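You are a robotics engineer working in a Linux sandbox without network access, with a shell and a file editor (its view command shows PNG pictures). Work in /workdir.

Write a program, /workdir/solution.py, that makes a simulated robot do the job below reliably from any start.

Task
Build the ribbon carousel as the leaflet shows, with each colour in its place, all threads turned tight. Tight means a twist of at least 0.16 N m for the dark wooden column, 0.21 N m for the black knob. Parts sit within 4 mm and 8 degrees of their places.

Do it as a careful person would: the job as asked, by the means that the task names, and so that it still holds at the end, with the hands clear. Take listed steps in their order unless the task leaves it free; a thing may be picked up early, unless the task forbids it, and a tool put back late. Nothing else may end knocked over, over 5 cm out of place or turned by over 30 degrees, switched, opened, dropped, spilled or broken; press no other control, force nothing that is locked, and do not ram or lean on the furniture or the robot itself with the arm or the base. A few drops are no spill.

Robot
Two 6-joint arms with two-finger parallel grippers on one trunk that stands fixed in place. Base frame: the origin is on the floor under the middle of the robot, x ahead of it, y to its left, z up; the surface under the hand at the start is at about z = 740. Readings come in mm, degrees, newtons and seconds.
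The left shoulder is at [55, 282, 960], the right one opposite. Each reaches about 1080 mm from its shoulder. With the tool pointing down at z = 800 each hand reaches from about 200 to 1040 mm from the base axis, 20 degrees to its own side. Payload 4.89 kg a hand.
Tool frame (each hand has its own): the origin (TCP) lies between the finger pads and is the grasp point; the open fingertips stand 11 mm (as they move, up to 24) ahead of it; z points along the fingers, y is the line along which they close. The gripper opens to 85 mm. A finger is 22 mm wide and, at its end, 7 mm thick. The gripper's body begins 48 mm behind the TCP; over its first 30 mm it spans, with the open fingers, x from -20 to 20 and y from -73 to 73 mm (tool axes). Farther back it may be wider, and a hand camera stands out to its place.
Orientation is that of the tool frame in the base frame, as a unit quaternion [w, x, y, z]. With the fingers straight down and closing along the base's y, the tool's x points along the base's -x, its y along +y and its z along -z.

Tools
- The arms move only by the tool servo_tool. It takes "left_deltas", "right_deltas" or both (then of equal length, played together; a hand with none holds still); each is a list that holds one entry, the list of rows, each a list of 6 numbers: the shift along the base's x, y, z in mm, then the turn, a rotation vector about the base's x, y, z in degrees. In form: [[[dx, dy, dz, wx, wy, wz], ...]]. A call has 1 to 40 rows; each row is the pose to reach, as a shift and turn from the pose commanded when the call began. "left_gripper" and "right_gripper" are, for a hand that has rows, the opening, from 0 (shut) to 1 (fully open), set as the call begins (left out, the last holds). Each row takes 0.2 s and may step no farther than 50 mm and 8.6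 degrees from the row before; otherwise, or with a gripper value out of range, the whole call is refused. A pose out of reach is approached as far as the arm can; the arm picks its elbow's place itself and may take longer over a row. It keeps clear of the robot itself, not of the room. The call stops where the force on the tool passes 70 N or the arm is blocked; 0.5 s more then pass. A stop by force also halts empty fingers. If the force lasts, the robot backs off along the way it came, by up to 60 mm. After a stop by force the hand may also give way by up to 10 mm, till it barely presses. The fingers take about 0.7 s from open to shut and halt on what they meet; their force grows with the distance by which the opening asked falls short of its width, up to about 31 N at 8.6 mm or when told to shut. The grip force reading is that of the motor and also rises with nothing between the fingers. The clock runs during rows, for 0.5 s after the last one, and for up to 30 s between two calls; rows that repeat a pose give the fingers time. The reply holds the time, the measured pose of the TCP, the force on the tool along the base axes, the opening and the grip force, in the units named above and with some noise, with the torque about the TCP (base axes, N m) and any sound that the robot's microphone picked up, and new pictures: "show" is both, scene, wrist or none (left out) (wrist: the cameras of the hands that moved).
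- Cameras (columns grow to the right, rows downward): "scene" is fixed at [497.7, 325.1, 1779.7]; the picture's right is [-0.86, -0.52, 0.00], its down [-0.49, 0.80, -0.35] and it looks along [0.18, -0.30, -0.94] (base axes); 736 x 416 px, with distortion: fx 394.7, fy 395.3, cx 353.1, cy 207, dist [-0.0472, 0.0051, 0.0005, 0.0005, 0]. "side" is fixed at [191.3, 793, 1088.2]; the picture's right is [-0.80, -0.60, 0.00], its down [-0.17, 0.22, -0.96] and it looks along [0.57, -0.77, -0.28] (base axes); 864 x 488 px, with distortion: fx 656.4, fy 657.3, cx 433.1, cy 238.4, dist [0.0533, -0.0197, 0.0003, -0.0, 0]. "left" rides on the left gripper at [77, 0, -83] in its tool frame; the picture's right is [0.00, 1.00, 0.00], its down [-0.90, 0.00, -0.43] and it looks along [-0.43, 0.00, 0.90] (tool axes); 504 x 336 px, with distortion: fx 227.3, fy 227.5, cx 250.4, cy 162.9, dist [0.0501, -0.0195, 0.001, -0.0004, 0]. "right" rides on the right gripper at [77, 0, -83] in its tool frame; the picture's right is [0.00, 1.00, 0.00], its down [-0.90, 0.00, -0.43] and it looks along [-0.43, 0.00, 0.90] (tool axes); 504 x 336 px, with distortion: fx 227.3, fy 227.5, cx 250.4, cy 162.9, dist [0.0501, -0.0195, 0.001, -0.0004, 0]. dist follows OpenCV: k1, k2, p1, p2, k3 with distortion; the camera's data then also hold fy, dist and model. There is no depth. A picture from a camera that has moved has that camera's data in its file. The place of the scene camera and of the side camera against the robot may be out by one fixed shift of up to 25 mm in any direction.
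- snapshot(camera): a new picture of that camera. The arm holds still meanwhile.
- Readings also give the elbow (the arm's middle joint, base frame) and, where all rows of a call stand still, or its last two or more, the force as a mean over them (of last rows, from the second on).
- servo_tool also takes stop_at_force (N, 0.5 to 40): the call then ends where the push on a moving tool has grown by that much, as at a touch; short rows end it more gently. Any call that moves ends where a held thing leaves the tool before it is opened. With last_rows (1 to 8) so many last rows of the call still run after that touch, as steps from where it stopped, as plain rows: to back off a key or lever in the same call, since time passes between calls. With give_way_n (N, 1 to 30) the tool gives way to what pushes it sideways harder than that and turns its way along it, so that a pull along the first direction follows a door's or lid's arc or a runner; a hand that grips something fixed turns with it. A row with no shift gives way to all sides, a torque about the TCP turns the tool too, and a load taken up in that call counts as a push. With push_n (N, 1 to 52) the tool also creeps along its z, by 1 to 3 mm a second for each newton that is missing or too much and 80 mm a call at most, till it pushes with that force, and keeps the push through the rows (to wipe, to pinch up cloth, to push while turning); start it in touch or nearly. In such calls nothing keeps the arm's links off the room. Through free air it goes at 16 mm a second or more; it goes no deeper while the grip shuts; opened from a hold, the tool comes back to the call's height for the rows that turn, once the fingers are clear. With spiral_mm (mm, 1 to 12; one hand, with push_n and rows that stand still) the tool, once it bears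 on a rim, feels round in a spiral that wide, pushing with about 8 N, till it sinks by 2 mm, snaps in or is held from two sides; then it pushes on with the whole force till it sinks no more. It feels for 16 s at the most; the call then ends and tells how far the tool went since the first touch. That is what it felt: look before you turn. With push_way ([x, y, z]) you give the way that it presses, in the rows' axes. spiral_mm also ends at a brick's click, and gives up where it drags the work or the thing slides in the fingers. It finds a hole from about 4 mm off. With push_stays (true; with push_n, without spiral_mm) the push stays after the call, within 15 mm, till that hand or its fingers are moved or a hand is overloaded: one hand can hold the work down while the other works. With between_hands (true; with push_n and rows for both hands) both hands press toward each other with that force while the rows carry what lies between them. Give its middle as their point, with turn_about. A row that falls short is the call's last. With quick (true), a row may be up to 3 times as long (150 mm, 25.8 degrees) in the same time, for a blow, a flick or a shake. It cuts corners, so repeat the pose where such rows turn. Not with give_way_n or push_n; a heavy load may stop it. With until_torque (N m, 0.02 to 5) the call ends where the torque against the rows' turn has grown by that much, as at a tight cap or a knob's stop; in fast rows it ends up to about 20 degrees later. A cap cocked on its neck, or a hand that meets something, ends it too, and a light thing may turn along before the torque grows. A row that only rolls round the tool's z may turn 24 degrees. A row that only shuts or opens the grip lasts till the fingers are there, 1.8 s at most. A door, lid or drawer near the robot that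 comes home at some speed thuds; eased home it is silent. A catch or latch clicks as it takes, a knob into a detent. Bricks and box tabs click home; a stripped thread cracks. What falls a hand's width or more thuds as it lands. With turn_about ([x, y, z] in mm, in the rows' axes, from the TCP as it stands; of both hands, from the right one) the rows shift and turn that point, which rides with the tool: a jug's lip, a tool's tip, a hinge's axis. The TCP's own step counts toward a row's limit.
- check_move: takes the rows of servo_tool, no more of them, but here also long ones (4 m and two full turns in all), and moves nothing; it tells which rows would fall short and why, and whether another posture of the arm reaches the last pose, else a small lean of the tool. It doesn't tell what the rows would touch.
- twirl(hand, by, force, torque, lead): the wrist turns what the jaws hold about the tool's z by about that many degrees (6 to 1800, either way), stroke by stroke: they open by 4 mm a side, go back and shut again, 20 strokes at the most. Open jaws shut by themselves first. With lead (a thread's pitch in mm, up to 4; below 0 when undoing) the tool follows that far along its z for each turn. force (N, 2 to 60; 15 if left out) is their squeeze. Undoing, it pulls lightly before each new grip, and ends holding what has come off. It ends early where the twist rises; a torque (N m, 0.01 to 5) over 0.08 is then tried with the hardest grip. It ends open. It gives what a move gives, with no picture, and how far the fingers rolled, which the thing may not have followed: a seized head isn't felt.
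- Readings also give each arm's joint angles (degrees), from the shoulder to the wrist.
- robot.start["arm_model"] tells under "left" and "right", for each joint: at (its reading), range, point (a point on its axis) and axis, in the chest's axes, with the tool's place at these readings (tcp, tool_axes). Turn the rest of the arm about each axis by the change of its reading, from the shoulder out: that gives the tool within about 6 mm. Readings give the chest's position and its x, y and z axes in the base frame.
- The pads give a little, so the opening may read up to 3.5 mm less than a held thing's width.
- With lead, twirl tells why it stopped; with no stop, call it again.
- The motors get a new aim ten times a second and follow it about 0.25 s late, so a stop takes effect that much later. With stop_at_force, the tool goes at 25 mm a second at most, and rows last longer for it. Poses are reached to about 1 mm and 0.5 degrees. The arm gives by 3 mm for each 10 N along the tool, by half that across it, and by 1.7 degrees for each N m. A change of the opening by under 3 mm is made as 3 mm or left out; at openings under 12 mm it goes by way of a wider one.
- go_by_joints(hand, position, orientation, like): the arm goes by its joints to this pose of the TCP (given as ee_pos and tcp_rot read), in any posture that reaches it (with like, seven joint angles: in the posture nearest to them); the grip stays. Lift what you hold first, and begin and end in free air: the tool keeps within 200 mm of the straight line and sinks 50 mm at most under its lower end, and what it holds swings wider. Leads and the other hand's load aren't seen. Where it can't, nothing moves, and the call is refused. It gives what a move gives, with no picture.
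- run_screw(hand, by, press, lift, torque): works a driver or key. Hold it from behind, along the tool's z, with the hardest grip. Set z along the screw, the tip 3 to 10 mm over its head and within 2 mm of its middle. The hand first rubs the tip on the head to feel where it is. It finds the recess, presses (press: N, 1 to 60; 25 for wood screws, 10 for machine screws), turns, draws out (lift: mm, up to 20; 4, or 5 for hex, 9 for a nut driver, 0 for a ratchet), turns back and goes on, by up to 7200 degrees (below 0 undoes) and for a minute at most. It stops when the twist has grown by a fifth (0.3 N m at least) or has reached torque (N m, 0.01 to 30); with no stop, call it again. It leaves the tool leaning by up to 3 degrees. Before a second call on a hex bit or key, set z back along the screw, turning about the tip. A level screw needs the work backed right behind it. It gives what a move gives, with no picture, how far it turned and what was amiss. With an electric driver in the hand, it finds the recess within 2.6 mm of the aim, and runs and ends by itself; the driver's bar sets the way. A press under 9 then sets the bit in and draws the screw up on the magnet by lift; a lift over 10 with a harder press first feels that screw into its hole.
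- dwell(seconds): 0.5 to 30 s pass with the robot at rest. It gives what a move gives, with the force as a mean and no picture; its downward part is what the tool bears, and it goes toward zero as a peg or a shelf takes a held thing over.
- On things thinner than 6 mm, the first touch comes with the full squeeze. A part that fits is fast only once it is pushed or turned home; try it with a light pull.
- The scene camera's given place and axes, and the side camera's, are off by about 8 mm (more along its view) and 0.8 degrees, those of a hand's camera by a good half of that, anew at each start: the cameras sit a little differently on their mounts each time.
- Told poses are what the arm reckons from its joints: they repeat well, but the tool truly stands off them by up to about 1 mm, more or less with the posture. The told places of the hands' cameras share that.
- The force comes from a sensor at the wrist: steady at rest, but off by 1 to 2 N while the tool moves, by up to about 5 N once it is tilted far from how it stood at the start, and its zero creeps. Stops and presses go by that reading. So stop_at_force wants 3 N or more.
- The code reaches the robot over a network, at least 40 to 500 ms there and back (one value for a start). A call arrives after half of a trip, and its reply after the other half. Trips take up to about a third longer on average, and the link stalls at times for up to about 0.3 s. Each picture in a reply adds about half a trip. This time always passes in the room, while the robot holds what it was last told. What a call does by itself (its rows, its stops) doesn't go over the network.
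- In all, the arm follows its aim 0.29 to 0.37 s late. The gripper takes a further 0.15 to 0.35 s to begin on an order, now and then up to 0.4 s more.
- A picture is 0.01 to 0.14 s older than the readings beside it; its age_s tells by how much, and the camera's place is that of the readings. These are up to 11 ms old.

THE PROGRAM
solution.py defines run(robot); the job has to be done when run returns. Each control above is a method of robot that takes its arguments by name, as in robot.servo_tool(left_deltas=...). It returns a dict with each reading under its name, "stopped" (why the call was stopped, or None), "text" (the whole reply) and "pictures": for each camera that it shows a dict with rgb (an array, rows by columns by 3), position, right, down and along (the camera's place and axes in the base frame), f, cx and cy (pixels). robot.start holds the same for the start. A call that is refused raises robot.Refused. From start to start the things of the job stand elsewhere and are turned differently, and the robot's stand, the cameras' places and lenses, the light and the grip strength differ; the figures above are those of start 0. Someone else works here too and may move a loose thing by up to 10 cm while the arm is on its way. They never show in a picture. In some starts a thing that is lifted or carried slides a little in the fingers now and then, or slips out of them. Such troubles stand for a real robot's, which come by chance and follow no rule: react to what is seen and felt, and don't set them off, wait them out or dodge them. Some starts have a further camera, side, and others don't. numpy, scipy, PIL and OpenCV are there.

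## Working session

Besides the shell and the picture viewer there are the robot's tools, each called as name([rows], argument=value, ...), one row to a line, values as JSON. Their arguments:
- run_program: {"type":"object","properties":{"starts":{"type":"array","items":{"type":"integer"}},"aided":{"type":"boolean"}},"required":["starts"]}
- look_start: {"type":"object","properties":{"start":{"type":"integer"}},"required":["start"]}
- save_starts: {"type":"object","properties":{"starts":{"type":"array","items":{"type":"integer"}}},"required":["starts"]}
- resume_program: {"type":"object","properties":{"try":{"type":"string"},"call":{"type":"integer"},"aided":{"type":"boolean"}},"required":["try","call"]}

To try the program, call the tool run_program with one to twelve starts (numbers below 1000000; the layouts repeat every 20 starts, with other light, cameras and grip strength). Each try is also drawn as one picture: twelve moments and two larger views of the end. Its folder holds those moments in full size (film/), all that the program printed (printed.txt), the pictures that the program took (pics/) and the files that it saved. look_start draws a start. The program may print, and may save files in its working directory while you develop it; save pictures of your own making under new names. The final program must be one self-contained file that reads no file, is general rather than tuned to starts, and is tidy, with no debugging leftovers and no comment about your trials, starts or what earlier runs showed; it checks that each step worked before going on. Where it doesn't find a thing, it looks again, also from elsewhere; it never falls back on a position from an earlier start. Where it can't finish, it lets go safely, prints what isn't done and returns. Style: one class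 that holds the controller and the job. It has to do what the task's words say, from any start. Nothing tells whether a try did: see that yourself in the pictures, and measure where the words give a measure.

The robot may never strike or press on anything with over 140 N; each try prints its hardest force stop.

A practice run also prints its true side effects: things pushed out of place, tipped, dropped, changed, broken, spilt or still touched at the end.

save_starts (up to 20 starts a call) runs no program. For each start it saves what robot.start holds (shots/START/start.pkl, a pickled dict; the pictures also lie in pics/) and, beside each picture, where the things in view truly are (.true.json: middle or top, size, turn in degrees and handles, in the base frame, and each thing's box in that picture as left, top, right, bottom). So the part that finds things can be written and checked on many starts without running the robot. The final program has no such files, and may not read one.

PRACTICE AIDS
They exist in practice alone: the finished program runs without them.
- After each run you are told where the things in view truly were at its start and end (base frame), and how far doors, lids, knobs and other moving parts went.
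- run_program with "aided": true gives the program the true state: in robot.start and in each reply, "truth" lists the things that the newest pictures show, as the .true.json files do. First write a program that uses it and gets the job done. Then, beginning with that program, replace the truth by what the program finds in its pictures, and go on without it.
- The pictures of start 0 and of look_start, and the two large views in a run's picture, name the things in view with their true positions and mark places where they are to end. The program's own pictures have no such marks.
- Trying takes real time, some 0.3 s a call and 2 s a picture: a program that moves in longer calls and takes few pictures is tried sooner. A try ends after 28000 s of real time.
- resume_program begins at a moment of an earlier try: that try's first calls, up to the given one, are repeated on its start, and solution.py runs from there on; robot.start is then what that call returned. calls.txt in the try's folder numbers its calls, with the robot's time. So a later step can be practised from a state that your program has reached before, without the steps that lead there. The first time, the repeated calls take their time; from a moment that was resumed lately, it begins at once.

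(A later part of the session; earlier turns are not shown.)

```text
  MOVED 463 knob screw orange [712.0, 17.0, 820.0] 18.0 -> [711.0, 20.0, 821.0] 16.0 0 hands [array([ 560.,  380., 1040.]), array([760.,  -4., 906.])]
  MOVED 463 knob screw green [712.0, 17.0, 844.0] -6.0 -> [711.0, 20.0, 845.0] -9.0 0 hands [array([ 560.,  380., 1040.]), array([760.,  -4., 906.])]
  MOVED 468 knob screw foot [759.0, -2.0, 758.0] -173.0 -> [758.0, 1.0, 758.0] -176.0 0 hands [array([ 560.,  380., 1040.]), array([758.,  -2., 905.])]
  MOVED 468 knob screw spindle0 [765.0, -55.0, 821.0] -95.0 -> [762.0, -53.0, 821.0] -97.0 0 hands [array([ 560.,  380., 1040.]), array([758.,  -2., 905.])]
  MOVED 468 knob screw spindle2 [709.0, 19.0, 821.0] -87.0 -> [710.0, 24.0, 821.0] -89.0 0 hands [array([ 560.,  380., 1040.]), array([758.,  -2., 905.])]
  MOVED 468 knob screw yellow [765.0, -55.0, 837.0] 101.0 -> [763.0, -52.0, 837.0] 99.0 0 hands [array([ 560.,  380., 1040.]), array([758.,  -2., 905.])]
  MOVED 468 knob screw blue [710.0, 19.0, 791.0] 142.0 -> [710.0, 23.0, 791.0] 140.0 0 hands [array([ 560.,  380., 1040.]), array([758.,  -2., 905.])]
  MOVED 468 knob screw orange [710.0, 19.0, 820.0] 16.0 -> [710.0, 24.0, 820.0] 14.0 0 hands [array([ 560.,  380., 1040.]), array([758.,  -2., 905.])]
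  MOVED 468 knob screw green [710.0, 19.0, 844.0] -9.0 -> [710.0, 24.0, 844.0] -11.0 0 hands [array([ 560.,  380., 1040.]), array([758.,  -2., 905.])]
  MOVED 468 knob screw column [759.0, -2.0, 823.0] -29.0 -> [758.0, 1.0, 823.0] -32.0 0 hands [array([ 560.,  380., 1040.]), array([758.,  -2., 905.])]
  MOVED 468 knob screw knob [759.0, -2.0, 886.0] 104.0 -> [758.0, 1.0, 886.0] -136.0 0 hands [array([ 560.,  380., 1040.]), array([758.,  -2., 905.])]
  stroke 9 779.3 112 -0.02 [-0.04 -0.04 -0.08] [-0.9 -0.2  0.6] [-0.4  0.2  0.5] [873.0, 898.0] foot [758.0, 1.0, 758.0] -176.0
  tight knob [(112.2, -0.08), (112.7, -0.01), (112.2, 0.1), (111.4, 0.09), (110.9, 0.04), (110.2, 0.04), (109.7, 0.03), (109.0, 0.04), (108.4, 0.03), (108.0, 0.03), (107.2, 0.03), (106.7, 0.04)] -176.0 -110.0

start 37: the program ran to its end; ended at 888 s after 482 calls; force stops 0; side effects: none; picture: runs/011_start37/film.png
truly, at the start (base frame, mm): carousel foot middle [598.0, 76.0, 758.0], turned 59.0 degrees; wooden spindle middle [548.0, -348.0, 807.0], turned -85.0 degrees; wooden spindle middle [623.0, -341.0, 807.0], turned -85.0 degrees; wooden spindle middle [697.0, -335.0, 807.0], turned -85.0 degrees; purple ribbon spool middle [569.0, 384.0, 767.0], turned 145.0 degrees; yellow ribbon spool middle [723.0, 460.0, 765.0], turned 58.0 degrees; red ribbon spool middle [623.0, 275.0, 761.0], turned -69.0 degrees; teal ribbon spool middle [567.0, 461.0, 760.0], turned 2.0 degrees; pink ribbon spool middle [646.0, 444.0, 756.0], turned -178.0 degrees; blue ribbon spool middle [665.0, 357.0, 761.0], turned -92.0 degrees; orange ribbon spool middle [768.0, 306.0, 760.0], turned 71.0 degrees; green ribbon spool middle [487.0, 259.0, 754.0], turned -118.0 degrees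; three-armed cover middle [745.0, -206.0, 760.0], turned -85.0 degrees; dark wooden column middle [601.0, -263.0, 808.0], turned -85.0 degrees; black knob middle [508.0, -141.0, 758.0], turned -22.0 degrees; ribbon spool board middle [665.0, 357.0, 743.0], turned -92.0 degrees
truly, at the end (base frame, mm): carousel foot middle [595.0, 74.0, 758.0], turned 55.0 degrees; wooden spindle middle [551.0, 106.0, 821.0], turned -92.0 degrees; wooden spindle middle [590.0, 20.0, 821.0], turned -83.0 degrees; wooden spindle middle [644.0, 97.0, 821.0], turned -87.0 degrees; purple ribbon spool middle [551.0, 105.0, 797.0], turned 38.0 degrees; yellow ribbon spool middle [550.0, 106.0, 837.0], turned 23.0 degrees; red ribbon spool middle [591.0, 20.0, 791.0], turned 12.0 degrees; teal ribbon spool middle [590.0, 20.0, 820.0], turned 87.0 degrees; pink ribbon spool middle [590.0, 20.0, 844.0], turned -80.0 degrees; blue ribbon spool middle [644.0, 96.0, 791.0], turned 12.0 degrees; orange ribbon spool middle [644.0, 97.0, 820.0], turned 96.0 degrees; green ribbon spool middle [644.0, 97.0, 844.0], turned -93.0 degrees; three-armed cover middle [608.0, 80.0, 869.0], turned -67.0 degrees; dark wooden column middle [595.0, 74.0, 823.0], turned -15.0 degrees; black knob middle [595.0, 74.0, 886.0], turned -17.0 degrees; closet door middle [527.0, -666.0, 1056.0], slid to 880.0 (shut 0.0, open 880.0)
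truly, parts that move: closet door slides from 0 (shut) to 880 (open) mm: 880 at the start, 880 to 880 on the way, 880 at the end
0.7 0.4 1.7]
  STOP 150 spindle2 insert stopped in row 4 (right hand): the force on the tool changed by as much as was asked; the commanded pose now lies on the row's line, as far along as t
spindle2 t 270.2 end 0.2 [ 0.4 -0.8  1.3]
blue t 318.8 end -2.4 [-0.7 -0.2 -0.8]
red t 363.2 end -3.2 [ 0.4 -0.7 -1. ]
purple t 407.1 end -3.2 [-0.3 -0.6  0.3]
  STOP 258 orange insert stopped in row 12 (left hand): the force on the tool changed by as much as was asked; the commanded pose now lies on the row's line, as far along as t
orange t 450.6 end -0.6 [-0.2 -0.5  0.3]
  STOP 285 teal insert stopped in row 12 (left hand): the force on the tool changed by as much as was asked; the commanded pose now lies on the row's line, as far along as t
teal t 496.1 end -0.2 [-0.1 -0.2  1.2]
  STOP 312 yellow insert stopped in row 10 (left hand): the force on the tool changed by as much as was asked; the commanded pose now lies on the row's line, as far along as t
yellow t 540.5 end 0.1 [-0.2 -0.7 -0.3]
  INHAND 332 green carry green [-0.4 -0.3 17. ] 11 -> [-0.3 -0.2 16.6] 0 o 48.0 tcp [684.7 119.1 984.6] [685.0, 119.0, 968.0]
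  STOP 339 green insert stopped in row 8 (left hand): the force on the tool changed by as much as was asked; the commanded pose now lies on the row's line, as far along as th
green t 582.7 end -0.4 [ 0.3 -0.4  0.6]
  STOP 366 pink insert stopped in row 8 (left hand): the force on the tool changed by as much as was asked; the commanded pose now lies on the row's line, as far along as th
pink t 626.6 end -0.5 [-0.3 -0.5  0.1]
  INHAND 393 cover insert cover [20.5  0.1 16.1] 0 -> [20.3  0.7 13.9] 7 o 26.0 tcp [627.5  89.5 893.8] [609.0, 81.0, 880.0]
  STOP 393 cover insert stopped in row 5 (right hand): the force on the tool changed by as much as was asked; the commanded pose now lies on the row's line, as far along as t
  spiral cover touch -12.2 then -3.6 -3.6 [-0.8  1.9]
cover t 688.4 end -3.6 [-4.9 -0.2  4.3]
  STOP 421 knob insert stopped in row 3 (right hand): the force on the tool changed by as much as was asked; the commanded pose now lies on the row's line, as far along as t
knob t 729.2 end -0.1 [-0.7  0.   1.1]
  stroke 8 862.1 -115 -0.04 [-0.07  0.02 -0.09] [2.6 1.4 0.3] [ 1.2 -0.1  0.6] [873.0, 898.0] foot [595.0, 74.0, 758.0] 55.0
  tight knob [(-114.7, -0.09), (-114.7, 0.07), (-115.3, 0.09), (-115.9, 0.09), (-116.4, 0.12), (-117.2, 0.1), (-117.5, 0.12), (-118.2, 0.14), (-118.7, 0.16), (-119.4, 0.14), (-120.3, 0.19), (-120.4, 0.16)] 55.0 -17.0

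start 38: the program ran to its end; ended at 834 s after 503 calls; force stops 0; side effects: none; picture: runs/011_start38/film.png
truly, at the start (base frame, mm): carousel foot middle [699.0, 93.0, 758.0], turned -110.0 degrees; wooden spindle middle [539.0, -298.0, 807.0], turned -93.0 degrees; wooden spindle middle [614.0, -301.0, 807.0], turned -93.0 degrees; wooden spindle middle [688.0, -305.0, 807.0], turned -93.0 degrees; purple ribbon spool middle [539.0, 460.0, 767.0], turned 2.0 degrees; yellow ribbon spool middle [711.0, 489.0, 765.0], turned 87.0 degrees; red ribbon spool middle [723.0, 325.0, 761.0], turned 3.0 degrees; teal ribbon spool middle [555.0, 526.0, 760.0], turned -92.0 degrees; pink ribbon spool middle [625.0, 527.0, 756.0], turned -160.0 degrees; blue ribbon spool middle [638.0, 420.0, 761.0], turned 69.0 degrees; orange ribbon spool middle [753.0, 416.0, 760.0], turned 136.0 degrees; green ribbon spool middle [565.0, 286.0, 755.0], turned 69.0 degrees; three-armed cover middle [753.0, -183.0, 760.0], turned -93.0 degrees; dark wooden column middle [603.0, -221.0, 808.0], turned -93.0 degrees; black knob middle [489.0, -343.0, 752.0], turned 124.0 degrees; carousel parts board middle [663.0, -214.0, 751.0], turned -93.0 degrees
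truly, at the end (base frame, mm): carousel foot middle [701.0, 92.0, 758.0], turned -113.0 degrees; wooden spindle middle [750.0, 70.0, 821.0], turned -124.0 degrees; wooden spindle middle [695.0, 146.0, 821.0], turned -97.0 degrees; wooden spindle middle [657.0, 61.0, 821.0], turned -108.0 degrees; purple ribbon spool middle [751.0, 71.0, 797.0], turned -98.0 degrees; yellow ribbon spool middle [750.0, 70.0, 837.0], turned 63.0 degrees; red ribbon spool middle [695.0, 146.0, 791.0], turned -109.0 degrees; teal ribbon spool middle [695.0, 146.0, 820.0], turned -175.0 degrees; pink ribbon spool middle [695.0, 147.0, 844.0], turned 116.0 degrees; blue ribbon spool middle [657.0, 60.0, 791.0], turned 108.0 degrees; orange ribbon spool middle [657.0, 60.0, 820.0], turned -159.0 degrees; green ribbon spool middle [657.0, 61.0, 844.0], turned 106.0 degrees; three-armed cover middle [712.0, 86.0, 869.0], turned -116.0 degrees; dark wooden column middle [701.0, 92.0, 823.0], turned -9.0 degrees; black knob middle [701.0, 92.0, 886.0], turned 69.0 degrees; closet door middle [527.0, -616.0, 1056.0], slid to 880.0 (shut 0.0, open 880.0)
truly, parts that move: closet door slides from 0 (shut) to 880 (open) mm: 880 at the start, 880 to 880 on the way, 880 at the end
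522.5 end 0.9 [-0.5  0.1  1.5]
  STOP 361 pink insert stopped in row 8 (left hand): the force on the tool changed by as much as was asked; the commanded pose now lies on the row's line, as far along as th
pink t 564.2 end 0.5 [0.5 0.2 1.6]
  INHAND 381 cover lift cover [20.2  0.3 15.4] 0 -> [1.800e+01 1.000e-01 1.732e+02] 0 o 0.0 tcp [ 774.  -184.   933.2] [756.0, -183.0, 760.0]
  STOP 381 cover lift stopped in row 4 (right hand): the held thing left the tool; the commanded pose is now the measured one
  DROPPED cover {'name': 'three-armed cover', 'centre': [756.0, -183.0, 760.0], 'size': [120.0, 108.0, 9.0], 'yaw': -93.0, 'tilt': 0, 'foot_top_z': [756.0, 765.0]}
  STOP 410 cover insert stopped in row 5 (right hand): the force on the tool changed by as much as was asked; the commanded pose now lies on the row's line, as far along as t
cover t 629.1 end -1.0 [-0.6  0.1  1.5]
  STOP 437 knob insert stopped in row 3 (right hand): the force on the tool changed by as much as was asked; the commanded pose now lies on the row's line, as far along as t
knob t 667.2 end -1.1 [-0.1 -1.6 -4.1]
  MOVED 467 knob screw spindle0 [749.0, 74.0, 821.0] -121.0 -> [750.0, 71.0, 821.0] -123.0 0 hands [array([ 560.,  380., 1040.]), array([701.,  93., 908.])]
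  MOVED 467 knob screw spindle1 [690.0, 146.0, 821.0] -94.0 -> [694.0, 146.0, 821.0] -97.0 0 hands [array([ 560.,  380., 1040.]), array([701.,  93., 908.])]
  MOVED 467 knob screw purple [750.0, 74.0, 797.0] -95.0 -> [751.0, 71.0, 797.0] -98.0 0 hands [array([ 560.,  380., 1040.]), array([701.,  93., 908.])]
  MOVED 467 knob screw yellow [749.0, 74.0, 837.0] 66.0 -> [750.0, 70.0, 837.0] 63.0 0 hands [array([ 560.,  380., 1040.]), array([701.,  93., 908.])]
  MOVED 467 knob screw red [691.0, 146.0, 791.0] -106.0 -> [695.0, 146.0, 791.0] -109.0 0 hands [array([ 560.,  380., 1040.]), array([701.,  93., 908.])]
  MOVED 467 knob screw teal [691.0, 146.0, 820.0] -172.0 -> [695.0, 146.0, 820.0] -175.0 0 hands [array([ 560.,  380., 1040.]), array([701.,  93., 908.])]
  MOVED 467 knob screw pink [690.0, 147.0, 844.0] 119.0 -> [694.0, 147.0, 844.0] 117.0 0 hands [array([ 560.,  380., 1040.]), array([701.,  93., 908.])]
  stroke 9 811.5 61 0.0 [ 0.04 -0.01 -0.07] [-1.4 -1.2  1.6] [-1.1 -0.6  1.1] [873.0, 898.0] foot [701.0, 92.0, 758.0] -113.0
  tight knob [(60.5, -0.07), (61.1, 0.01), (60.3, 0.12), (59.9, 0.12), (59.1, 0.13), (58.8, 0.13), (58.0, 0.16), (57.5, 0.18), (57.1, 0.17), (56.5, 0.19), (55.5, 0.19), (55.4, 0.2)] -113.0 69.0

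start 40: the program ran to its end; ended at 751 s after 482 calls; force stops 0; side effects: none; picture: runs/011_start40/film.png
truly, at the start (base frame, mm): carousel foot middle [711.0, 71.0, 758.0], turned -91.0 degrees; wooden spindle middle [579.0, -282.0, 807.0], turned -100.0 degrees; wooden spindle middle [653.0, -294.0, 807.0], turned -100.0 degrees; wooden spindle middle [727.0, -307.0, 807.0], turned -100.0 degrees; purple ribbon spool middle [637.0, 382.0, 767.0], turned -96.0 degrees; yellow ribbon spool middle [665.0, 467.0, 765.0], turned -40.0 degrees; red ribbon spool middle [705.0, 283.0, 761.0], turned -90.0 degrees; teal ribbon spool middle [529.0, 375.0, 758.0], turned -135.0 degrees; pink ribbon spool middle [780.0, 290.0, 756.0], turned -53.0 degrees; blue ribbon spool middle [742.0, 451.0, 761.0], turned -8.0 degrees; orange ribbon spool middle [810.0, 365.0, 760.0], turned -90.0 degrees; green ribbon spool middle [586.0, 232.0, 755.0], turned -35.0 degrees; three-armed cover middle [806.0, -193.0, 760.0], turned -100.0 degrees; dark wooden column middle [652.0, -213.0, 808.0], turned -100.0 degrees; black knob middle [578.0, -398.0, 752.0], turned 91.0 degrees; ribbon spool board middle [705.0, 365.0, 743.0], turned -90.0 degrees
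truly, at the end (base frame, mm): carousel foot middle [711.0, 71.0, 758.0], turned -91.0 degrees; wooden spindle middle [765.0, 69.0, 821.0], turned -99.0 degrees; wooden spindle middle [686.0, 119.0, 821.0], turned -101.0 degrees; wooden spindle middle [683.0, 25.0, 821.0], turned -102.0 degrees; purple ribbon spool middle [766.0, 69.0, 797.0], turned -129.0 degrees; yellow ribbon spool middle [765.0, 69.0, 837.0], turned -42.0 degrees; red ribbon spool middle [685.0, 119.0, 791.0], turned -151.0 degrees; teal ribbon spool middle [686.0, 119.0, 820.0], turned 164.0 degrees; pink ribbon spool middle [686.0, 119.0, 844.0], turned -114.0 degrees; blue ribbon spool middle [684.0, 25.0, 791.0], turned 51.0 degrees; orange ribbon spool middle [683.0, 25.0, 820.0], turned -76.0 degrees; green ribbon spool middle [683.0, 26.0, 844.0], turned 24.0 degrees; three-armed cover middle [726.0, 70.0, 869.0], turned -94.0 degrees; dark wooden column middle [711.0, 71.0, 823.0], turned -148.0 degrees; black knob middle [711.0, 71.0, 886.0], turned 95.0 degrees; closet door middle [577.0, -666.0, 1056.0], slid to 880.0 (shut 0.0, open 880.0)
truly, parts that move: closet door slides from 0 (shut) to 880 (open) mm: 880 at the start, 880 to 880 on the way, 880 at the end
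w lies on the row's line, as far along as t
spindle1 t 197.5 end -0.3 [-0.4 -0.5  0.7]
  STOP 150 spindle2 insert stopped in row 4 (right hand): the force on the tool changed by as much as was asked; the commanded pose now lies on the row's line, as far along as t
spindle2 t 231.8 end -0.7 [-0.2 -0.4  0.9]
blue t 271.1 end -2.5 [-0.4  0.   0. ]
red t 307.6 end -2.6 [0.2 0.  0.3]
purple t 345.5 end -2.6 [0.  0.6 1.2]
  STOP 258 orange insert stopped in row 12 (left hand): the force on the tool changed by as much as was asked; the commanded pose now lies on the row's line, as far along as t
orange t 380.2 end -0.3 [0.2 0.3 0.6]
  INHAND 278 teal carry teal [-1.2 -0.5 21. ] 11 -> [-2.1 -0.5 21. ] 0 o 46.4 tcp [707.4  80.2 985. ] [708.0, 78.0, 964.0]
  STOP 285 teal insert stopped in row 12 (left hand): the force on the tool changed by as much as was asked; the commanded pose now lies on the row's line, as far along as t
teal t 420.9 end 0.3 [ 0.   0.2 -0.2]
  STOP 311 yellow insert stopped in row 10 (left hand): the force on the tool changed by as much as was asked; the commanded pose now lies on the row's line, as far along as t
yellow t 456.8 end 0.5 [0.1 0.4 1.4]
  INHAND 331 green carry green [ 0.1  0.3 17.4] 11 -> [-0.3  0.4 17.7] 1 o 48.1 tcp [706.1  63.5 984.7] [706.0, 64.0, 967.0]
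  STOP 338 green insert stopped in row 8 (left hand): the force on the tool changed by as much as was asked; the commanded pose now lies on the row's line, as far along as th
green t 493.8 end 0.9 [0.3 0.5 0.6]
  STOP 365 pink insert stopped in row 8 (left hand): the force on the tool changed by as much as was asked; the commanded pose now lies on the row's line, as far along as th
pink t 532.6 end -0.1 [ 0.   0.3 -0.4]
  STOP 394 cover insert stopped in row 5 (right hand): the force on the tool changed by as much as was asked; the commanded pose now lies on the row's line, as far along as t
cover t 569.9 end 0.1 [-0.3 -0.5  0.7]
  STOP 421 knob insert stopped in row 3 (right hand): the force on the tool changed by as much as was asked; the commanded pose now lies on the row's line, as far along as t
knob t 608.1 end 0.9 [0.8 0.1 0. ]
  stroke 8 729.2 -107 0.01 [ 0.09  0.05 -0.13] [-0.7 -1.4 -0.2] [ 0.2 -0.8 -0.6] [873.0, 898.0] foot [711.0, 71.0, 758.0] -91.0
  tight knob [(-107.5, -0.13), (-107.8, 0.09), (-108.3, 0.11), (-108.8, 0.12), (-109.3, 0.13), (-110.1, 0.15), (-110.4, 0.16), (-111.2, 0.16), (-111.9, 0.19), (-112.2, 0.21), (-112.8, 0.18), (-113.5, 0.19)] -91.0 95.0

start 41: the program ran to its end; ended at 794 s after 477 calls; force stops 0; side effects: none; picture: runs/011_start41/film.png
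truly, at the start (base frame, mm): carousel foot middle [702.0, -9.0, 758.0], turned -135.0 degrees; wooden spindle middle [592.0, -378.0, 807.0], turned -91.0 degrees; wooden spindle middle [667.0, -379.0, 807.0], turned -91.0 degrees; wooden spindle middle [742.0, -380.0, 807.0], turned -91.0 degrees; purple ribbon spool middle [533.0, 214.0, 766.0], turned 129.0 degrees; yellow ribbon spool middle [658.0, 328.0, 765.0], turned -1.0 degrees; red ribbon spool middle [707.0, 238.0, 761.0], turned -92.0 degrees; teal ribbon spool middle [576.0, 400.0, 760.0], turned -120.0 degrees; pink ribbon spool middle [657.0, 401.0, 756.0], turned -106.0 degrees; blue ribbon spool middle [733.0, 349.0, 761.0], turned 148.0 degrees; orange ribbon spool middle [788.0, 246.0, 760.0], turned -113.0 degrees; green ribbon spool middle [637.0, 240.0, 756.0], turned 163.0 degrees; three-armed cover middle [803.0, -256.0, 760.0], turned -91.0 degrees; dark wooden column middle [653.0, -299.0, 808.0], turned -91.0 degrees; black knob middle [564.0, -194.0, 758.0], turned -178.0 degrees; carousel parts board middle [713.0, -290.0, 751.0], turned -91.0 degrees
truly, at the end (base frame, mm): carousel foot middle [702.0, -9.0, 758.0], turned -135.0 degrees; wooden spindle middle [740.0, -48.0, 821.0], turned -91.0 degrees; wooden spindle middle [716.0, 43.0, 821.0], turned -94.0 degrees; wooden spindle middle [650.0, -23.0, 821.0], turned -91.0 degrees; purple ribbon spool middle [740.0, -47.0, 797.0], turned 86.0 degrees; yellow ribbon spool middle [740.0, -47.0, 837.0], turned 29.0 degrees; red ribbon spool middle [716.0, 43.0, 791.0], turned -17.0 degrees; teal ribbon spool middle [717.0, 42.0, 820.0], turned -46.0 degrees; pink ribbon spool middle [716.0, 43.0, 844.0], turned -31.0 degrees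; blue ribbon spool middle [650.0, -23.0, 791.0], turned 162.0 degrees; orange ribbon spool middle [650.0, -23.0, 820.0], turned -98.0 degrees; green ribbon spool middle [651.0, -23.0, 844.0], turned 178.0 degrees; three-armed cover middle [712.0, -19.0, 869.0], turned -136.0 degrees; dark wooden column middle [702.0, -9.0, 823.0], turned -5.0 degrees; black knob middle [702.0, -9.0, 886.0], turned -172.0 degrees; closet door middle [577.0, -716.0, 1056.0], slid to 880.0 (shut 0.0, open 880.0)
truly, parts that move: closet door slides from 0 (shut) to 880 (open) mm: 880 at the start, 880 to 880 on the way, 880 at the end
d in row 4 (right hand): the force on the tool changed by as much as was asked; the commanded pose now lies on the row's line, as far along as t
spindle1 t 207.9 end -0.1 [-0.3 -0.1  0.9]
  STOP 148 spindle2 insert stopped in row 4 (right hand): the force on the tool changed by as much as was asked; the commanded pose now lies on the row's line, as far along as t
spindle2 t 243.9 end -0.6 [ 0.  -0.9  0.5]
blue t 286.6 end -2.8 [-0.1 -0.3 -0.6]
red t 326.3 end -3.2 [-0.5 -0.1  0.2]
  INHAND 224 purple carry purple [-0.4 -0.1 28.3] 13 -> [-1.2  0.1 28.9] 0 o 47.2 tcp [771.1 -79.1 984.9] [772.0, -80.0, 956.0]
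purple t 367.1 end -3.2 [ 0.  -0.3  0. ]
  STOP 257 orange insert stopped in row 12 (left hand): the force on the tool changed by as much as was asked; the commanded pose now lies on the row's line, as far along as t
orange t 407.2 end 0.1 [-0.1  0.1  0. ]
  STOP 284 teal insert stopped in row 12 (left hand): the force on the tool changed by as much as was asked; the commanded pose now lies on the row's line, as far along as t
teal t 448.1 end 0.2 [-0.3 -0.1  0.6]
  STOP 311 yellow insert stopped in row 10 (left hand): the force on the tool changed by as much as was asked; the commanded pose now lies on the row's line, as far along as t
yellow t 490.2 end 0.2 [-0.1  0.2  0.4]
  STOP 337 green insert stopped in row 8 (left hand): the force on the tool changed by as much as was asked; the commanded pose now lies on the row's line, as far along as th
green t 527.3 end 1.0 [-0.3 -0.2  0.8]
  STOP 364 pink insert stopped in row 8 (left hand): the force on the tool changed by as much as was asked; the commanded pose now lies on the row's line, as far along as th
pink t 567.0 end -0.4 [-0.4 -0.1  0.5]
  STOP 391 cover insert stopped in row 5 (right hand): the force on the tool changed by as much as was asked; the commanded pose now lies on the row's line, as far along as t
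cover t 606.6 end -0.9 [0.5 0.1 0.5]
  STOP 416 knob insert stopped in row 3 (right hand): the force on the tool changed by as much as was asked; the commanded pose now lies on the row's line, as far along as t
knob t 641.9 end -0.9 [ 0.2 -0.1  0.9]
  stroke 8 770.7 -107 0.0 [ 0.11 -0.03 -0.09] [-2.  -0.7  0.1] [-0.4 -0.5  0. ] [873.0, 898.0] foot [702.0, -9.0, 758.0] -135.0
  tight knob [(-107.4, -0.09), (-107.4, 0.12), (-108.0, 0.14), (-108.4, 0.15), (-109.2, 0.14), (-109.6, 0.16), (-110.4, 0.16), (-110.8, 0.18), (-111.5, 0.18), (-112.0, 0.23), (-112.4, 0.23), (-113.1, 0.23)] -135.0 -172.0

start 42: the program ran to its end; ended at 777 s after 483 calls; force stops 0; side effects: none; picture: runs/011_start42/film.png
truly, at the start (base frame, mm): carousel foot middle [663.0, -1.0, 758.0], turned 87.0 degrees; wooden spindle middle [542.0, -350.0, 807.0], turned -94.0 degrees; wooden spindle middle [617.0, -355.0, 807.0], turned -94.0 degrees; wooden spindle middle [692.0, -361.0, 807.0], turned -94.0 degrees; purple ribbon spool middle [564.0, 313.0, 767.0], turned 28.0 degrees; yellow ribbon spool middle [738.0, 278.0, 765.0], turned 75.0 degrees; red ribbon spool middle [644.0, 297.0, 761.0], turned -28.0 degrees; teal ribbon spool middle [481.0, 412.0, 758.0], turned 117.0 degrees; pink ribbon spool middle [629.0, 462.0, 756.0], turned -80.0 degrees; blue ribbon spool middle [655.0, 365.0, 761.0], turned -90.0 degrees; orange ribbon spool middle [760.0, 365.0, 760.0], turned -90.0 degrees; green ribbon spool middle [539.0, 235.0, 755.0], turned -177.0 degrees; three-armed cover middle [759.0, -240.0, 760.0], turned -94.0 degrees; dark wooden column middle [608.0, -274.0, 808.0], turned -94.0 degrees; black knob middle [655.0, -284.0, 758.0], turned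 142.0 degrees; carousel parts board middle [668.0, -269.0, 751.0], turned -94.0 degrees
truly, at the end (base frame, mm): carousel foot middle [658.0, -5.0, 758.0], turned 84.0 degrees; wooden spindle middle [605.0, 1.0, 821.0], turned -100.0 degrees; wooden spindle middle [680.0, -55.0, 821.0], turned -127.0 degrees; wooden spindle middle [690.0, 39.0, 821.0], turned -65.0 degrees; purple ribbon spool middle [605.0, 0.0, 797.0], turned -21.0 degrees; yellow ribbon spool middle [605.0, 1.0, 837.0], turned 69.0 degrees; red ribbon spool middle [681.0, -54.0, 791.0], turned -94.0 degrees; teal ribbon spool middle [680.0, -55.0, 820.0], turned 51.0 degrees; pink ribbon spool middle [680.0, -54.0, 844.0], turned -145.0 degrees; blue ribbon spool middle [690.0, 39.0, 791.0], turned -111.0 degrees; orange ribbon spool middle [689.0, 39.0, 820.0], turned -81.0 degrees; green ribbon spool middle [690.0, 39.0, 844.0], turned -121.0 degrees; three-armed cover middle [666.0, 6.0, 869.0], turned -38.0 degrees; dark wooden column middle [658.0, -5.0, 823.0], turned -71.0 degrees; black knob middle [658.0, -5.0, 886.0], turned 143.0 degrees; closet door middle [527.0, -666.0, 1056.0], slid to 880.0 (shut 0.0, open 880.0)
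truly, parts that move: closet door slides from 0 (shut) to 880 (open) mm: 880 at the start, 880 to 880 on the way, 880 at the end
carry teal [-0.8  0.6 21.5] 11 -> [-0.1  0.5 21.4] 0 o 48.0 tcp [704.6 -93.1 985.4] [705.0, -93.0, 964.0]
  STOP 278 teal insert stopped in row 12 (left hand): the force on the tool changed by as much as was asked; the commanded pose now lies on the row's line, as far along as t
teal t 444.2 end 0.2 [0.4 0.  0.5]
  STOP 305 yellow insert stopped in row 10 (left hand): the force on the tool changed by as much as was asked; the commanded pose now lies on the row's line, as far along as t
yellow t 483.1 end 0.2 [0.4 0.  0.3]
  MOVED 315 green approach green [539.0, 235.0, 755.0] -177.0 -> [541.0, 152.0, 750.0] -176.0 0 hands [array([539., 220., 820.]), array([ 561., -380., 1040.])]
  STOP 339 green insert stopped in row 8 (left hand): the force on the tool changed by as much as was asked; the commanded pose now lies on the row's line, as far along as th
green t 527.9 end 0.9 [-0.1  0.1  0.7]
  STOP 366 pink insert stopped in row 8 (left hand): the force on the tool changed by as much as was asked; the commanded pose now lies on the row's line, as far along as th
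pink t 568.3 end 0.6 [0.6 0.2 1.4]
  STOP 395 cover insert stopped in row 5 (right hand): the force on the tool changed by as much as was asked; the commanded pose now lies on the row's line, as far along as t
cover t 606.4 end -1.1 [-0.1 -0.2  0.5]
  STOP 422 knob insert stopped in row 3 (right hand): the force on the tool changed by as much as was asked; the commanded pose now lies on the row's line, as far along as t
knob t 640.4 end -0.6 [-0.9  0.  -0.3]
  MOVED 427 knob screw spindle1 [684.0, -53.0, 821.0] -124.0 -> [681.0, -54.0, 821.0] -126.0 0 hands [array([ 560.,  379., 1040.]), array([658.,  -6., 911.])]
  MOVED 427 knob screw red [684.0, -52.0, 791.0] -92.0 -> [681.0, -54.0, 791.0] -94.0 0 hands [array([ 560.,  379., 1040.]), array([658.,  -6., 911.])]
  MOVED 427 knob screw teal [684.0, -54.0, 820.0] 53.0 -> [681.0, -55.0, 820.0] 51.0 0 hands [array([ 560.,  379., 1040.]), array([658.,  -6., 911.])]
  MOVED 427 knob screw pink [684.0, -53.0, 844.0] -143.0 -> [681.0, -54.0, 844.0] -145.0 0 hands [array([ 560.,  379., 1040.]), array([658.,  -6., 911.])]
  stroke 8 754.6 -108 0.0 [ 0.07 -0.05 -0.11] [-0.1  0.   0.4] [ 0.6 -0.2 -0.6] [873.0, 898.0] foot [658.0, -5.0, 758.0] 84.0
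  tight knob [(-108.0, -0.11), (-107.7, 0.14), (-108.6, 0.15), (-109.0, 0.18), (-109.7, 0.16), (-110.0, 0.19), (-110.7, 0.18), (-111.3, 0.22), (-112.0, 0.24), (-112.6, 0.23), (-113.3, 0.24), (-113.4, 0.22)] 84.0 143.0

start 43: the program ran to its end; ended at 829 s after 480 calls; force stops 0; side effects: none; picture: runs/011_start43/film.png
truly, at the start (base frame, mm): carousel foot middle [602.0, 80.0, 758.0], turned -32.0 degrees; wooden spindle middle [535.0, -355.0, 807.0], turned -90.0 degrees; wooden spindle middle [610.0, -355.0, 807.0], turned -90.0 degrees; wooden spindle middle [685.0, -355.0, 807.0], turned -90.0 degrees; purple ribbon spool middle [550.0, 364.0, 767.0], turned -89.0 degrees; yellow ribbon spool middle [692.0, 431.0, 765.0], turned 88.0 degrees; red ribbon spool middle [754.0, 301.0, 761.0], turned -74.0 degrees; teal ribbon spool middle [548.0, 446.0, 760.0], turned -89.0 degrees; pink ribbon spool middle [625.0, 468.0, 756.0], turned 90.0 degrees; blue ribbon spool middle [671.0, 321.0, 761.0], turned 151.0 degrees; orange ribbon spool middle [763.0, 381.0, 760.0], turned 180.0 degrees; green ribbon spool middle [538.0, 266.0, 756.0], turned 62.0 degrees; three-armed cover middle [744.0, -230.0, 760.0], turned -90.0 degrees; dark wooden column middle [595.0, -275.0, 808.0], turned -90.0 degrees; black knob middle [539.0, -127.0, 755.0], turned -165.0 degrees; ribbon spool board middle [655.0, 366.0, 743.0], turned -89.0 degrees
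truly, at the end (base frame, mm): carousel foot middle [602.0, 78.0, 758.0], turned -33.0 degrees; wooden spindle middle [632.0, 123.0, 821.0], turned -89.0 degrees; wooden spindle middle [548.0, 81.0, 821.0], turned -74.0 degrees; wooden spindle middle [626.0, 29.0, 821.0], turned -90.0 degrees; purple ribbon spool middle [632.0, 123.0, 797.0], turned 29.0 degrees; yellow ribbon spool middle [633.0, 123.0, 837.0], turned 160.0 degrees; red ribbon spool middle [548.0, 80.0, 791.0], turned -138.0 degrees; teal ribbon spool middle [547.0, 81.0, 820.0], turned -91.0 degrees; pink ribbon spool middle [548.0, 81.0, 844.0], turned 87.0 degrees; blue ribbon spool middle [627.0, 29.0, 791.0], turned 106.0 degrees; orange ribbon spool middle [627.0, 29.0, 820.0], turned 139.0 degrees; green ribbon spool middle [626.0, 29.0, 844.0], turned 0.0 degrees; three-armed cover middle [610.0, 89.0, 869.0], turned -35.0 degrees; dark wooden column middle [602.0, 78.0, 823.0], turned -6.0 degrees; black knob middle [602.0, 78.0, 886.0], turned -161.0 degrees; closet door middle [527.0, -666.0, 1056.0], slid to 880.0 (shut 0.0, open 880.0)
truly, parts that move: closet door slides from 0 (shut) to 880 (open) mm: 880 at the start, 880 to 880 on the way, 880 at the end
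d; the commanded pose now lies on the row's line, as far along as t
orange t 433.1 end 0.1 [0.1 0.5 0.7]
  STOP 281 teal insert stopped in row 12 (left hand): the force on the tool changed by as much as was asked; the commanded pose now lies on the row's line, as far along as t
teal t 472.2 end 0.4 [0.7 0.2 1.1]
  STOP 307 yellow insert stopped in row 10 (left hand): the force on the tool changed by as much as was asked; the commanded pose now lies on the row's line, as far along as t
yellow t 511.8 end 0.5 [0.3 0.7 1.4]
  STOP 334 green insert stopped in row 8 (left hand): the force on the tool changed by as much as was asked; the commanded pose now lies on the row's line, as far along as th
green t 551.1 end -0.1 [0.9 0.5 1.1]
  STOP 361 pink insert stopped in row 8 (left hand): the force on the tool changed by as much as was asked; the commanded pose now lies on the row's line, as far along as th
pink t 591.1 end -0.7 [0.5 0.5 0.7]
  STOP 390 cover insert stopped in row 4 (right hand): the force on the tool changed by as much as was asked; the commanded pose now lies on the row's line, as far along as t
  MOVED 391 cover insert pink [547.0, 83.0, 844.0] 86.0 -> [548.0, 80.0, 844.0] 87.0 0 hands [array([ 559.,  380., 1040.]), array([621., 105., 903.])]
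  STOP 391 cover insert stopped in row 3 (right hand): it sank and bears again, or is held from two sides; the commanded pose is now the measured one
  INHAND 392 cover insert cover [20.3 -0.7 16.4] 0 -> [21.3 -1.1 17.4] 2 o 26.0 tcp [621.7 105.7 902.5] [610.0, 88.0, 885.0]
  STOP 392 cover insert stopped in row 2 (right hand): the force on the tool changed by as much as was asked; the commanded pose now lies on the row's line, as far along as t
  spiral cover touch -2.8 then 17.0 16.5 [ 1.7 -1.5]
cover t 638.2 end 16.5 [-0.3 -0.5  0.1]
  INHAND 412 knob carry knob [ 0.5 -0.1 19.2] 19 -> [-0.2 -0.1 18.9] 5 o 30.8 tcp [646.8  78.2 999.9] [647.0, 78.0, 981.0]
  STOP 419 knob insert stopped in row 3 (right hand): the force on the tool changed by as much as was asked; the commanded pose now lies on the row's line, as far along as t
knob t 675.5 end 0.7 [-0.2 -0.3  0.9]
  stroke 8 805.6 -111 0.02 [ 0.01 -0.06 -0.07] [-0.6  0.1  0.3] [-0.5  0.1  0.6] [873.0, 898.0] foot [602.0, 78.0, 758.0] -33.0
  tight knob [(-110.5, -0.07), (-110.0, 0.09), (-110.4, 0.12), (-110.9, 0.11), (-111.8, 0.14), (-112.2, 0.13), (-112.8, 0.15), (-113.3, 0.17), (-113.9, 0.16), (-114.6, 0.2), (-114.9, 0.21), (-115.6, 0.21)] -33.0 -160.0

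start 45: the program ran to its end; ended at 863 s after 481 calls; force stops 0; side effects: none; picture: runs/011_start45/film.png
truly, at the start (base frame, mm): carousel foot middle [651.0, 91.0, 758.0], turned -59.0 degrees; wooden spindle middle [539.0, -306.0, 807.0], turned -84.0 degrees; wooden spindle middle [614.0, -299.0, 807.0], turned -84.0 degrees; wooden spindle middle [688.0, -291.0, 807.0], turned -84.0 degrees; purple ribbon spool middle [533.0, 351.0, 767.0], turned 94.0 degrees; yellow ribbon spool middle [766.0, 500.0, 765.0], turned -84.0 degrees; red ribbon spool middle [679.0, 326.0, 761.0], turned -84.0 degrees; teal ribbon spool middle [500.0, 493.0, 760.0], turned -173.0 degrees; pink ribbon spool middle [627.0, 429.0, 756.0], turned -83.0 degrees; blue ribbon spool middle [707.0, 420.0, 761.0], turned 106.0 degrees; orange ribbon spool middle [747.0, 356.0, 760.0], turned 104.0 degrees; green ribbon spool middle [609.0, 322.0, 756.0], turned 142.0 degrees; three-armed cover middle [734.0, -161.0, 760.0], turned -84.0 degrees; dark wooden column middle [590.0, -221.0, 808.0], turned -84.0 degrees; black knob middle [529.0, -226.0, 758.0], turned 147.0 degrees; ribbon spool board middle [670.0, 407.0, 743.0], turned -84.0 degrees
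truly, at the end (base frame, mm): carousel foot middle [652.0, 91.0, 758.0], turned -59.0 degrees; wooden spindle middle [699.0, 118.0, 821.0], turned -114.0 degrees; wooden spindle middle [605.0, 118.0, 821.0], turned -88.0 degrees; wooden spindle middle [651.0, 37.0, 821.0], turned -2.0 degrees; purple ribbon spool middle [699.0, 118.0, 797.0], turned 125.0 degrees; yellow ribbon spool middle [699.0, 117.0, 837.0], turned -53.0 degrees; red ribbon spool middle [604.0, 117.0, 791.0], turned -135.0 degrees; teal ribbon spool middle [605.0, 118.0, 820.0], turned 163.0 degrees; pink ribbon spool middle [605.0, 118.0, 844.0], turned -112.0 degrees; blue ribbon spool middle [651.0, 36.0, 791.0], turned 42.0 degrees; orange ribbon spool middle [652.0, 37.0, 820.0], turned -1.0 degrees; green ribbon spool middle [651.0, 38.0, 844.0], turned -25.0 degrees; three-armed cover middle [664.0, 97.0, 869.0], turned -62.0 degrees; dark wooden column middle [652.0, 91.0, 823.0], turned -55.0 degrees; black knob middle [652.0, 91.0, 886.0], turned 152.0 degrees; closet door middle [527.0, -616.0, 1056.0], slid to 880.0 (shut 0.0, open 880.0)
truly, parts that move: closet door slides from 0 (shut) to 880 (open) mm: 880 at the start, 880 to 880 on the way, 880 at the end
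manded pose now lies on the row's line, as far along as t
spindle2 t 283.1 end -0.5 [0.1 0.3 0.8]
blue t 326.6 end -2.8 [ 0.1 -1.   0.2]
red t 370.0 end -2.7 [ 1.2 -0.2  0.8]
purple t 412.4 end -3.0 [-0.2 -1.   0.9]
  STOP 255 orange insert stopped in row 12 (left hand): the force on the tool changed by as much as was asked; the commanded pose now lies on the row's line, as far along as t
orange t 453.7 end 0.3 [ 0.3 -1.2  1.1]
  STOP 282 teal insert stopped in row 12 (left hand): the force on the tool changed by as much as was asked; the commanded pose now lies on the row's line, as far along as t
teal t 497.5 end 0.1 [-0.3 -1.3  0.1]
  STOP 309 yellow insert stopped in row 10 (left hand): the force on the tool changed by as much as was asked; the commanded pose now lies on the row's line, as far along as t
yellow t 541.8 end 0.2 [-0.2 -0.5  0.2]
  STOP 336 green insert stopped in row 8 (left hand): the force on the tool changed by as much as was asked; the commanded pose now lies on the row's line, as far along as th
green t 584.0 end 0.2 [ 0.  -1.3  0.2]
  STOP 363 pink insert stopped in row 8 (left hand): the force on the tool changed by as much as was asked; the commanded pose now lies on the row's line, as far along as th
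pink t 627.5 end 0.1 [-0.2 -1.4  0.8]
  INHAND 392 cover insert cover [21.  -0.1 16. ] 0 -> [20.3 -0.1 14.3] 6 o 26.0 tcp [681.3 108.5 900.4] [664.0, 98.0, 886.0]
  STOP 392 cover insert stopped in row 4 (right hand): the force on the tool changed by as much as was asked; the commanded pose now lies on the row's line, as far along as t
  INHAND 393 cover insert cover [20.3 -0.1 14.3] 6 -> [19.7 -0.2 11.8] 10 o 26.0 tcp [680.9 108.4 881.5] [664.0, 98.0, 870.0]
  STOP 393 cover insert stopped in row 3 (right hand): it sank and bears again, or is held from two sides; the commanded pose is now the measured one
  spiral cover touch -5.6 then -4.5 -4.5 [-0.2 -0.1]
cover t 674.6 end -4.5 [-0.2  0.   0.7]
  STOP 420 knob insert stopped in row 3 (right hand): the force on the tool changed by as much as was asked; the commanded pose now lies on the row's line, as far along as t
knob t 714.2 end -0.5 [-0.4 -0.3  0.9]
  stroke 8 838.7 -96 0.03 [ 0.04  0.01 -0.07] [0.5 0.1 0.2] [-0.2  0.8  0.8] [873.0, 898.0] foot [652.0, 91.0, 758.0] -59.0
  tight knob [(-96.2, -0.07), (-96.0, 0.01), (-96.6, 0.12), (-97.5, 0.14), (-97.9, 0.14), (-98.6, 0.16), (-98.8, 0.16), (-99.7, 0.19), (-100.3, 0.18), (-100.8, 0.2), (-101.4, 0.2), (-102.2, 0.2)] -59.0 152.0
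```

```bash
cd /workdir && for s in 32 33 34 35 36 37 38 40 41 42 43 45; do echo "== $s"; grep -E "INHAND|DROPPED|SOUND|empty|descent|LOST|spiral|MOVED.*(approach|descend|close|lift|carry)|left the tool|tight column" runs/011_start$s/printed.txt | grep -vE "INHAND.*carry.* 1[1-9] ->" | sed -e 's/hands.*//' -e 's/\.0\b//g' | cut -c1-190; done
```

```text
== 32
  tight column [(-100.7, -0.14), (-100.4, 0.14), (-100.7, 0.14), (-101.4, 0.15), (-101.9, 0.14), (-102.7, 0.16), (-103.1, 0.17), (-103.9, 0.17), (-104.2, 0.17), (-105, 0.17), (-105.7, 0.19),
  MOVED 210 purple approach purple [584, 433, 767] -95 -> [583, 443, 767] -95 0 
  MOVED 211 purple approach purple [583, 443, 767] -95 -> [578, 487, 767] -98 0 
== 33
  tight column [(-95.7, -0.08), (-95.9, 0.09), (-96.3, 0.08), (-97, 0.09), (-97.7, 0.11), (-98.4, 0.11), (-98.9, 0.11), (-99.4, 0.13), (-100, 0.13), (-100.6, 0.14), (-101.3, 0.13), (-101.7, 
  INHAND 140 spindle2 lift spindle2 [-0.  -0.6 59.5] 0 -> [-1.6 -0.7 89.2] 1 o 0 tcp [ 730.9 -285.5  896.2] [733, -286, 807]
  STOP 140 spindle2 lift stopped in row 2 (right hand): the held thing left the tool; the commanded pose is now the measured one
  INHAND 141 spindle2 lift spindle2 [-1.6 -0.7 89.2] 1 -> [2.500e+00 2.000e-01 2.133e+02] 1 o 0 tcp [ 730.8 -285.6 1020.3] [730, -285, 807]
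  INHAND 142 spindle2 lift spindle2 [2.500e+00 2.000e-01 2.133e+02] 1 -> [ 1.000e-01 -9.000e-01  2.129e+02] 1 o 0 tcp [ 730.8 -285.5 1019.9] [732, -286, 807]
  DROPPED spindle2 {'name': 'wooden spindle', 'centre': [731, -285, 807], 'size': [10, 10, 122], 'yaw': -100, 'tilt': 1, 'foot_top_z': [746, 868]}
  INHAND 363 green insert green [-0.5  1.  18. ] 9 -> [-0.6  0.2 17.7] 7 o 48.5 tcp [617.4 121.1 896.7] [618, 121, 879]
  INHAND 364 green insert green [-0.6  0.2 17.7] 7 -> [ 0.5  0.2 17.7] 1 o 47.3 tcp [615.8 120.1 861.7] [615, 120, 844]
  spiral green touch -12.3 then 0.7 0.7 [-0.9 -1.9]
== 34
  tight column [(-99.2, -0.1), (-99.4, 0.11), (-99.9, 0.11), (-100.4, 0.13), (-101.2, 0.13), (-101.4, 0.14), (-102.3, 0.14), (-102.8, 0.14), (-103.5, 0.15), (-104, 0.16), (-104.6, 0.14), (-1
  MOVED 286 yellow approach yellow [742, 338, 765] 77 -> [737, 357, 765] 77 0 
  MOVED 287 yellow approach yellow [737, 357, 765] 77 -> [717, 429, 765] 77 0 
== 35
  tight column [(-98.8, -0.15), (-98.8, 0.07), (-99.1, 0.08), (-100, 0.09), (-100.3, 0.08), (-101.1, 0.1), (-101.6, 0.1), (-102.4, 0.1), (-102.8, 0.1), (-103.6, 0.12), (-104, 0.13), (-104.7,
  spiral spindle0 touch -2 then -0.5 -0.5 [-0.6 -1.5]
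== 36
  tight column [(-106.5, -0.1), (-105.8, -0.11), (-106.4, 0.11), (-106.8, 0.12), (-107.7, 0.12), (-108, 0.13), (-108.8, 0.14), (-109.3, 0.14), (-110.1, 0.15), (-110.5, 0.17), (-111.2, 0.15),
  spiral spindle0 touch 0.1 then 0 0 [ 2. -1.]
  spiral spindle1 touch -0.6 then -0.9 -0.9 [ 1.3 -1.9]
  INHAND 153 spindle2 insert spindle2 [-0.1  1.3 58.8] 0 -> [ 1.1  0.9 58.3] 2 o 10.1 tcp [717.4   3.  879.3] [716, 3, 821]
  spiral spindle2 touch -1.6 then -0.7 -0.7 [1.  0.9]
  INHAND 176 blue carry blue [-0.1  1.  21.2] 0 -> [-1.6  0.2 20.7] 1 o 46.8 tcp [759.3  -8.7 984.7] [761, -9, 964]
  INHAND 392 cover insert cover [21.4  1.3 15.7] 0 -> [21.3  1.1 15. ] 2 o 26 tcp [791.4  13.8 901. ] [776, -1, 886]
  INHAND 393 cover insert cover [21.3  1.1 15. ] 2 -> [19.7  1.2 13.8] 7 o 26 tcp [791.8  13.7 893.2] [777, 0, 880]
  INHAND 394 cover insert cover [19.7  1.2 13.8] 7 -> [19.5  1.3 13.2] 10 o 26 tcp [791.7  13.5 892.6] [777, 0, 880]
  spiral cover touch -5 then 7.2 6.6 [ 0.5 -0.4]
  INHAND 412 knob lift knob [ 0.2  1.1 17.9] 0 -> [-0.1  1.2 24.5] 1 o 30.8 tcp [ 756.9 -180.1 1000.5] [757, -179, 976]
  spiral knob touch 3.7 then 5.3 5.3 [ 0.5 -1.2]
== 37
  tight column [(-104.5, -0.1), (-103.4, -0.02), (-103.8, 0.1), (-104.5, 0.1), (-105.3, 0.12), (-105.5, 0.12), (-106.3, 0.13), (-107, 0.14), (-107.4, 0.14), (-108.1, 0.14), (-108.8, 0.15), (
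  INHAND 393 cover insert cover [20.5  0.1 16.1] 0 -> [20.3  0.7 13.9] 7 o 26 tcp [627.5  89.5 893.8] [609, 81, 880]
  spiral cover touch -12.2 then -3.6 -3.6 [-0.8  1.9]
== 38
  tight column [(-100.4, -0.12), (-99, 0), (-99.4, 0.13), (-100.2, 0.13), (-100.6, 0.14), (-101.4, 0.15), (-101.8, 0.15), (-102.5, 0.16), (-103.2, 0.18), (-103.6, 0.18), (-104.3, 0.18), (-10
  INHAND 149 spindle2 insert spindle2 [ 0.7  0.1 59.3] 0 -> [-1.2  0.  59. ] 0 o 10 tcp [657.3  58.  880. ] [658, 58, 821]
  INHAND 381 cover lift cover [20.2  0.3 15.4] 0 -> [1.800e+01 1.000e-01 1.732e+02] 0 o 0 tcp [ 774.  -184.   933.2] [756, -183, 760]
  STOP 381 cover lift stopped in row 4 (right hand): the held thing left the tool; the commanded pose is now the measured one
  DROPPED cover {'name': 'three-armed cover', 'centre': [756, -183, 760], 'size': [120, 108, 9], 'yaw': -93, 'tilt': 0, 'foot_top_z': [756, 765]}
== 40
  tight column [(-100.9, -0.09), (-100.9, -0.02), (-101.4, 0.12), (-102.3, 0.01), (-102.6, 0.12), (-103.4, 0.14), (-103.6, 0.14), (-104.5, 0.15), (-104.9, 0.16), (-105.7, 0.15), (-106.1, 0.1
== 41
  tight column [(-102.6, -0.17), (-102.1, 0.18), (-102.4, 0.19), (-103.1, 0.18), (-103.8, 0.18), (-104.2, 0.19), (-104.8, 0.2), (-105.5, 0.21), (-106.1, 0.22), (-106.7, 0.25)] -135 -4
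== 42
  tight column [(-103.6, -0.19), (-103.2, 0), (-103.6, 0.2), (-104.2, 0.22), (-105, 0.23)] 87 -66
  INHAND 89 spindle0 insert spindle0 [-0.6  0.4 58.6] 0 -> [-1.4 -0.6 58.1] 2 o 10 tcp [602.    1.3 879.1] [604, 0, 821]
  spiral spindle0 touch -2.5 then -0.9 -0.9 [-7.1 -0.5]
  MOVED 315 green approach green [539, 235, 755] -177 -> [541, 152, 750] -176 0 
== 43
  tight column [(-103.1, -0.18), (-102.3, 0.19), (-103.1, 0.19), (-103.3, 0.2), (-103.9, 0.19), (-104.5, 0.21), (-105.3, 0.22), (-105.9, 0.23)] -33 -4
  spiral spindle1 touch -2.7 then -1.6 -1.6 [-0.6  0.9]
  INHAND 392 cover insert cover [20.3 -0.7 16.4] 0 -> [21.3 -1.1 17.4] 2 o 26 tcp [621.7 105.7 902.5] [610, 88, 885]
  spiral cover touch -2.8 then 17 16.5 [ 1.7 -1.5]
== 45
  tight column [(-100.3, -0.14), (-100.1, -0.02), (-100.7, 0.14), (-101.4, 0.16), (-101.9, 0.17), (-102.7, 0.15), (-103.1, 0.17), (-103.8, 0.17), (-104.2, 0.18), (-105, 0.19), (-105.5, 0.19)
  spiral spindle0 touch -1.1 then -0.3 -0.3 [-0.3  0.7]
  INHAND 392 cover insert cover [21.  -0.1 16. ] 0 -> [20.3 -0.1 14.3] 6 o 26 tcp [681.3 108.5 900.4] [664, 98, 886]
  INHAND 393 cover insert cover [20.3 -0.1 14.3] 6 -> [19.7 -0.2 11.8] 10 o 26 tcp [680.9 108.4 881.5] [664, 98, 870]
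  spiral cover touch -5.6 then -4.5 -4.5 [-0.2 -0.1]
```

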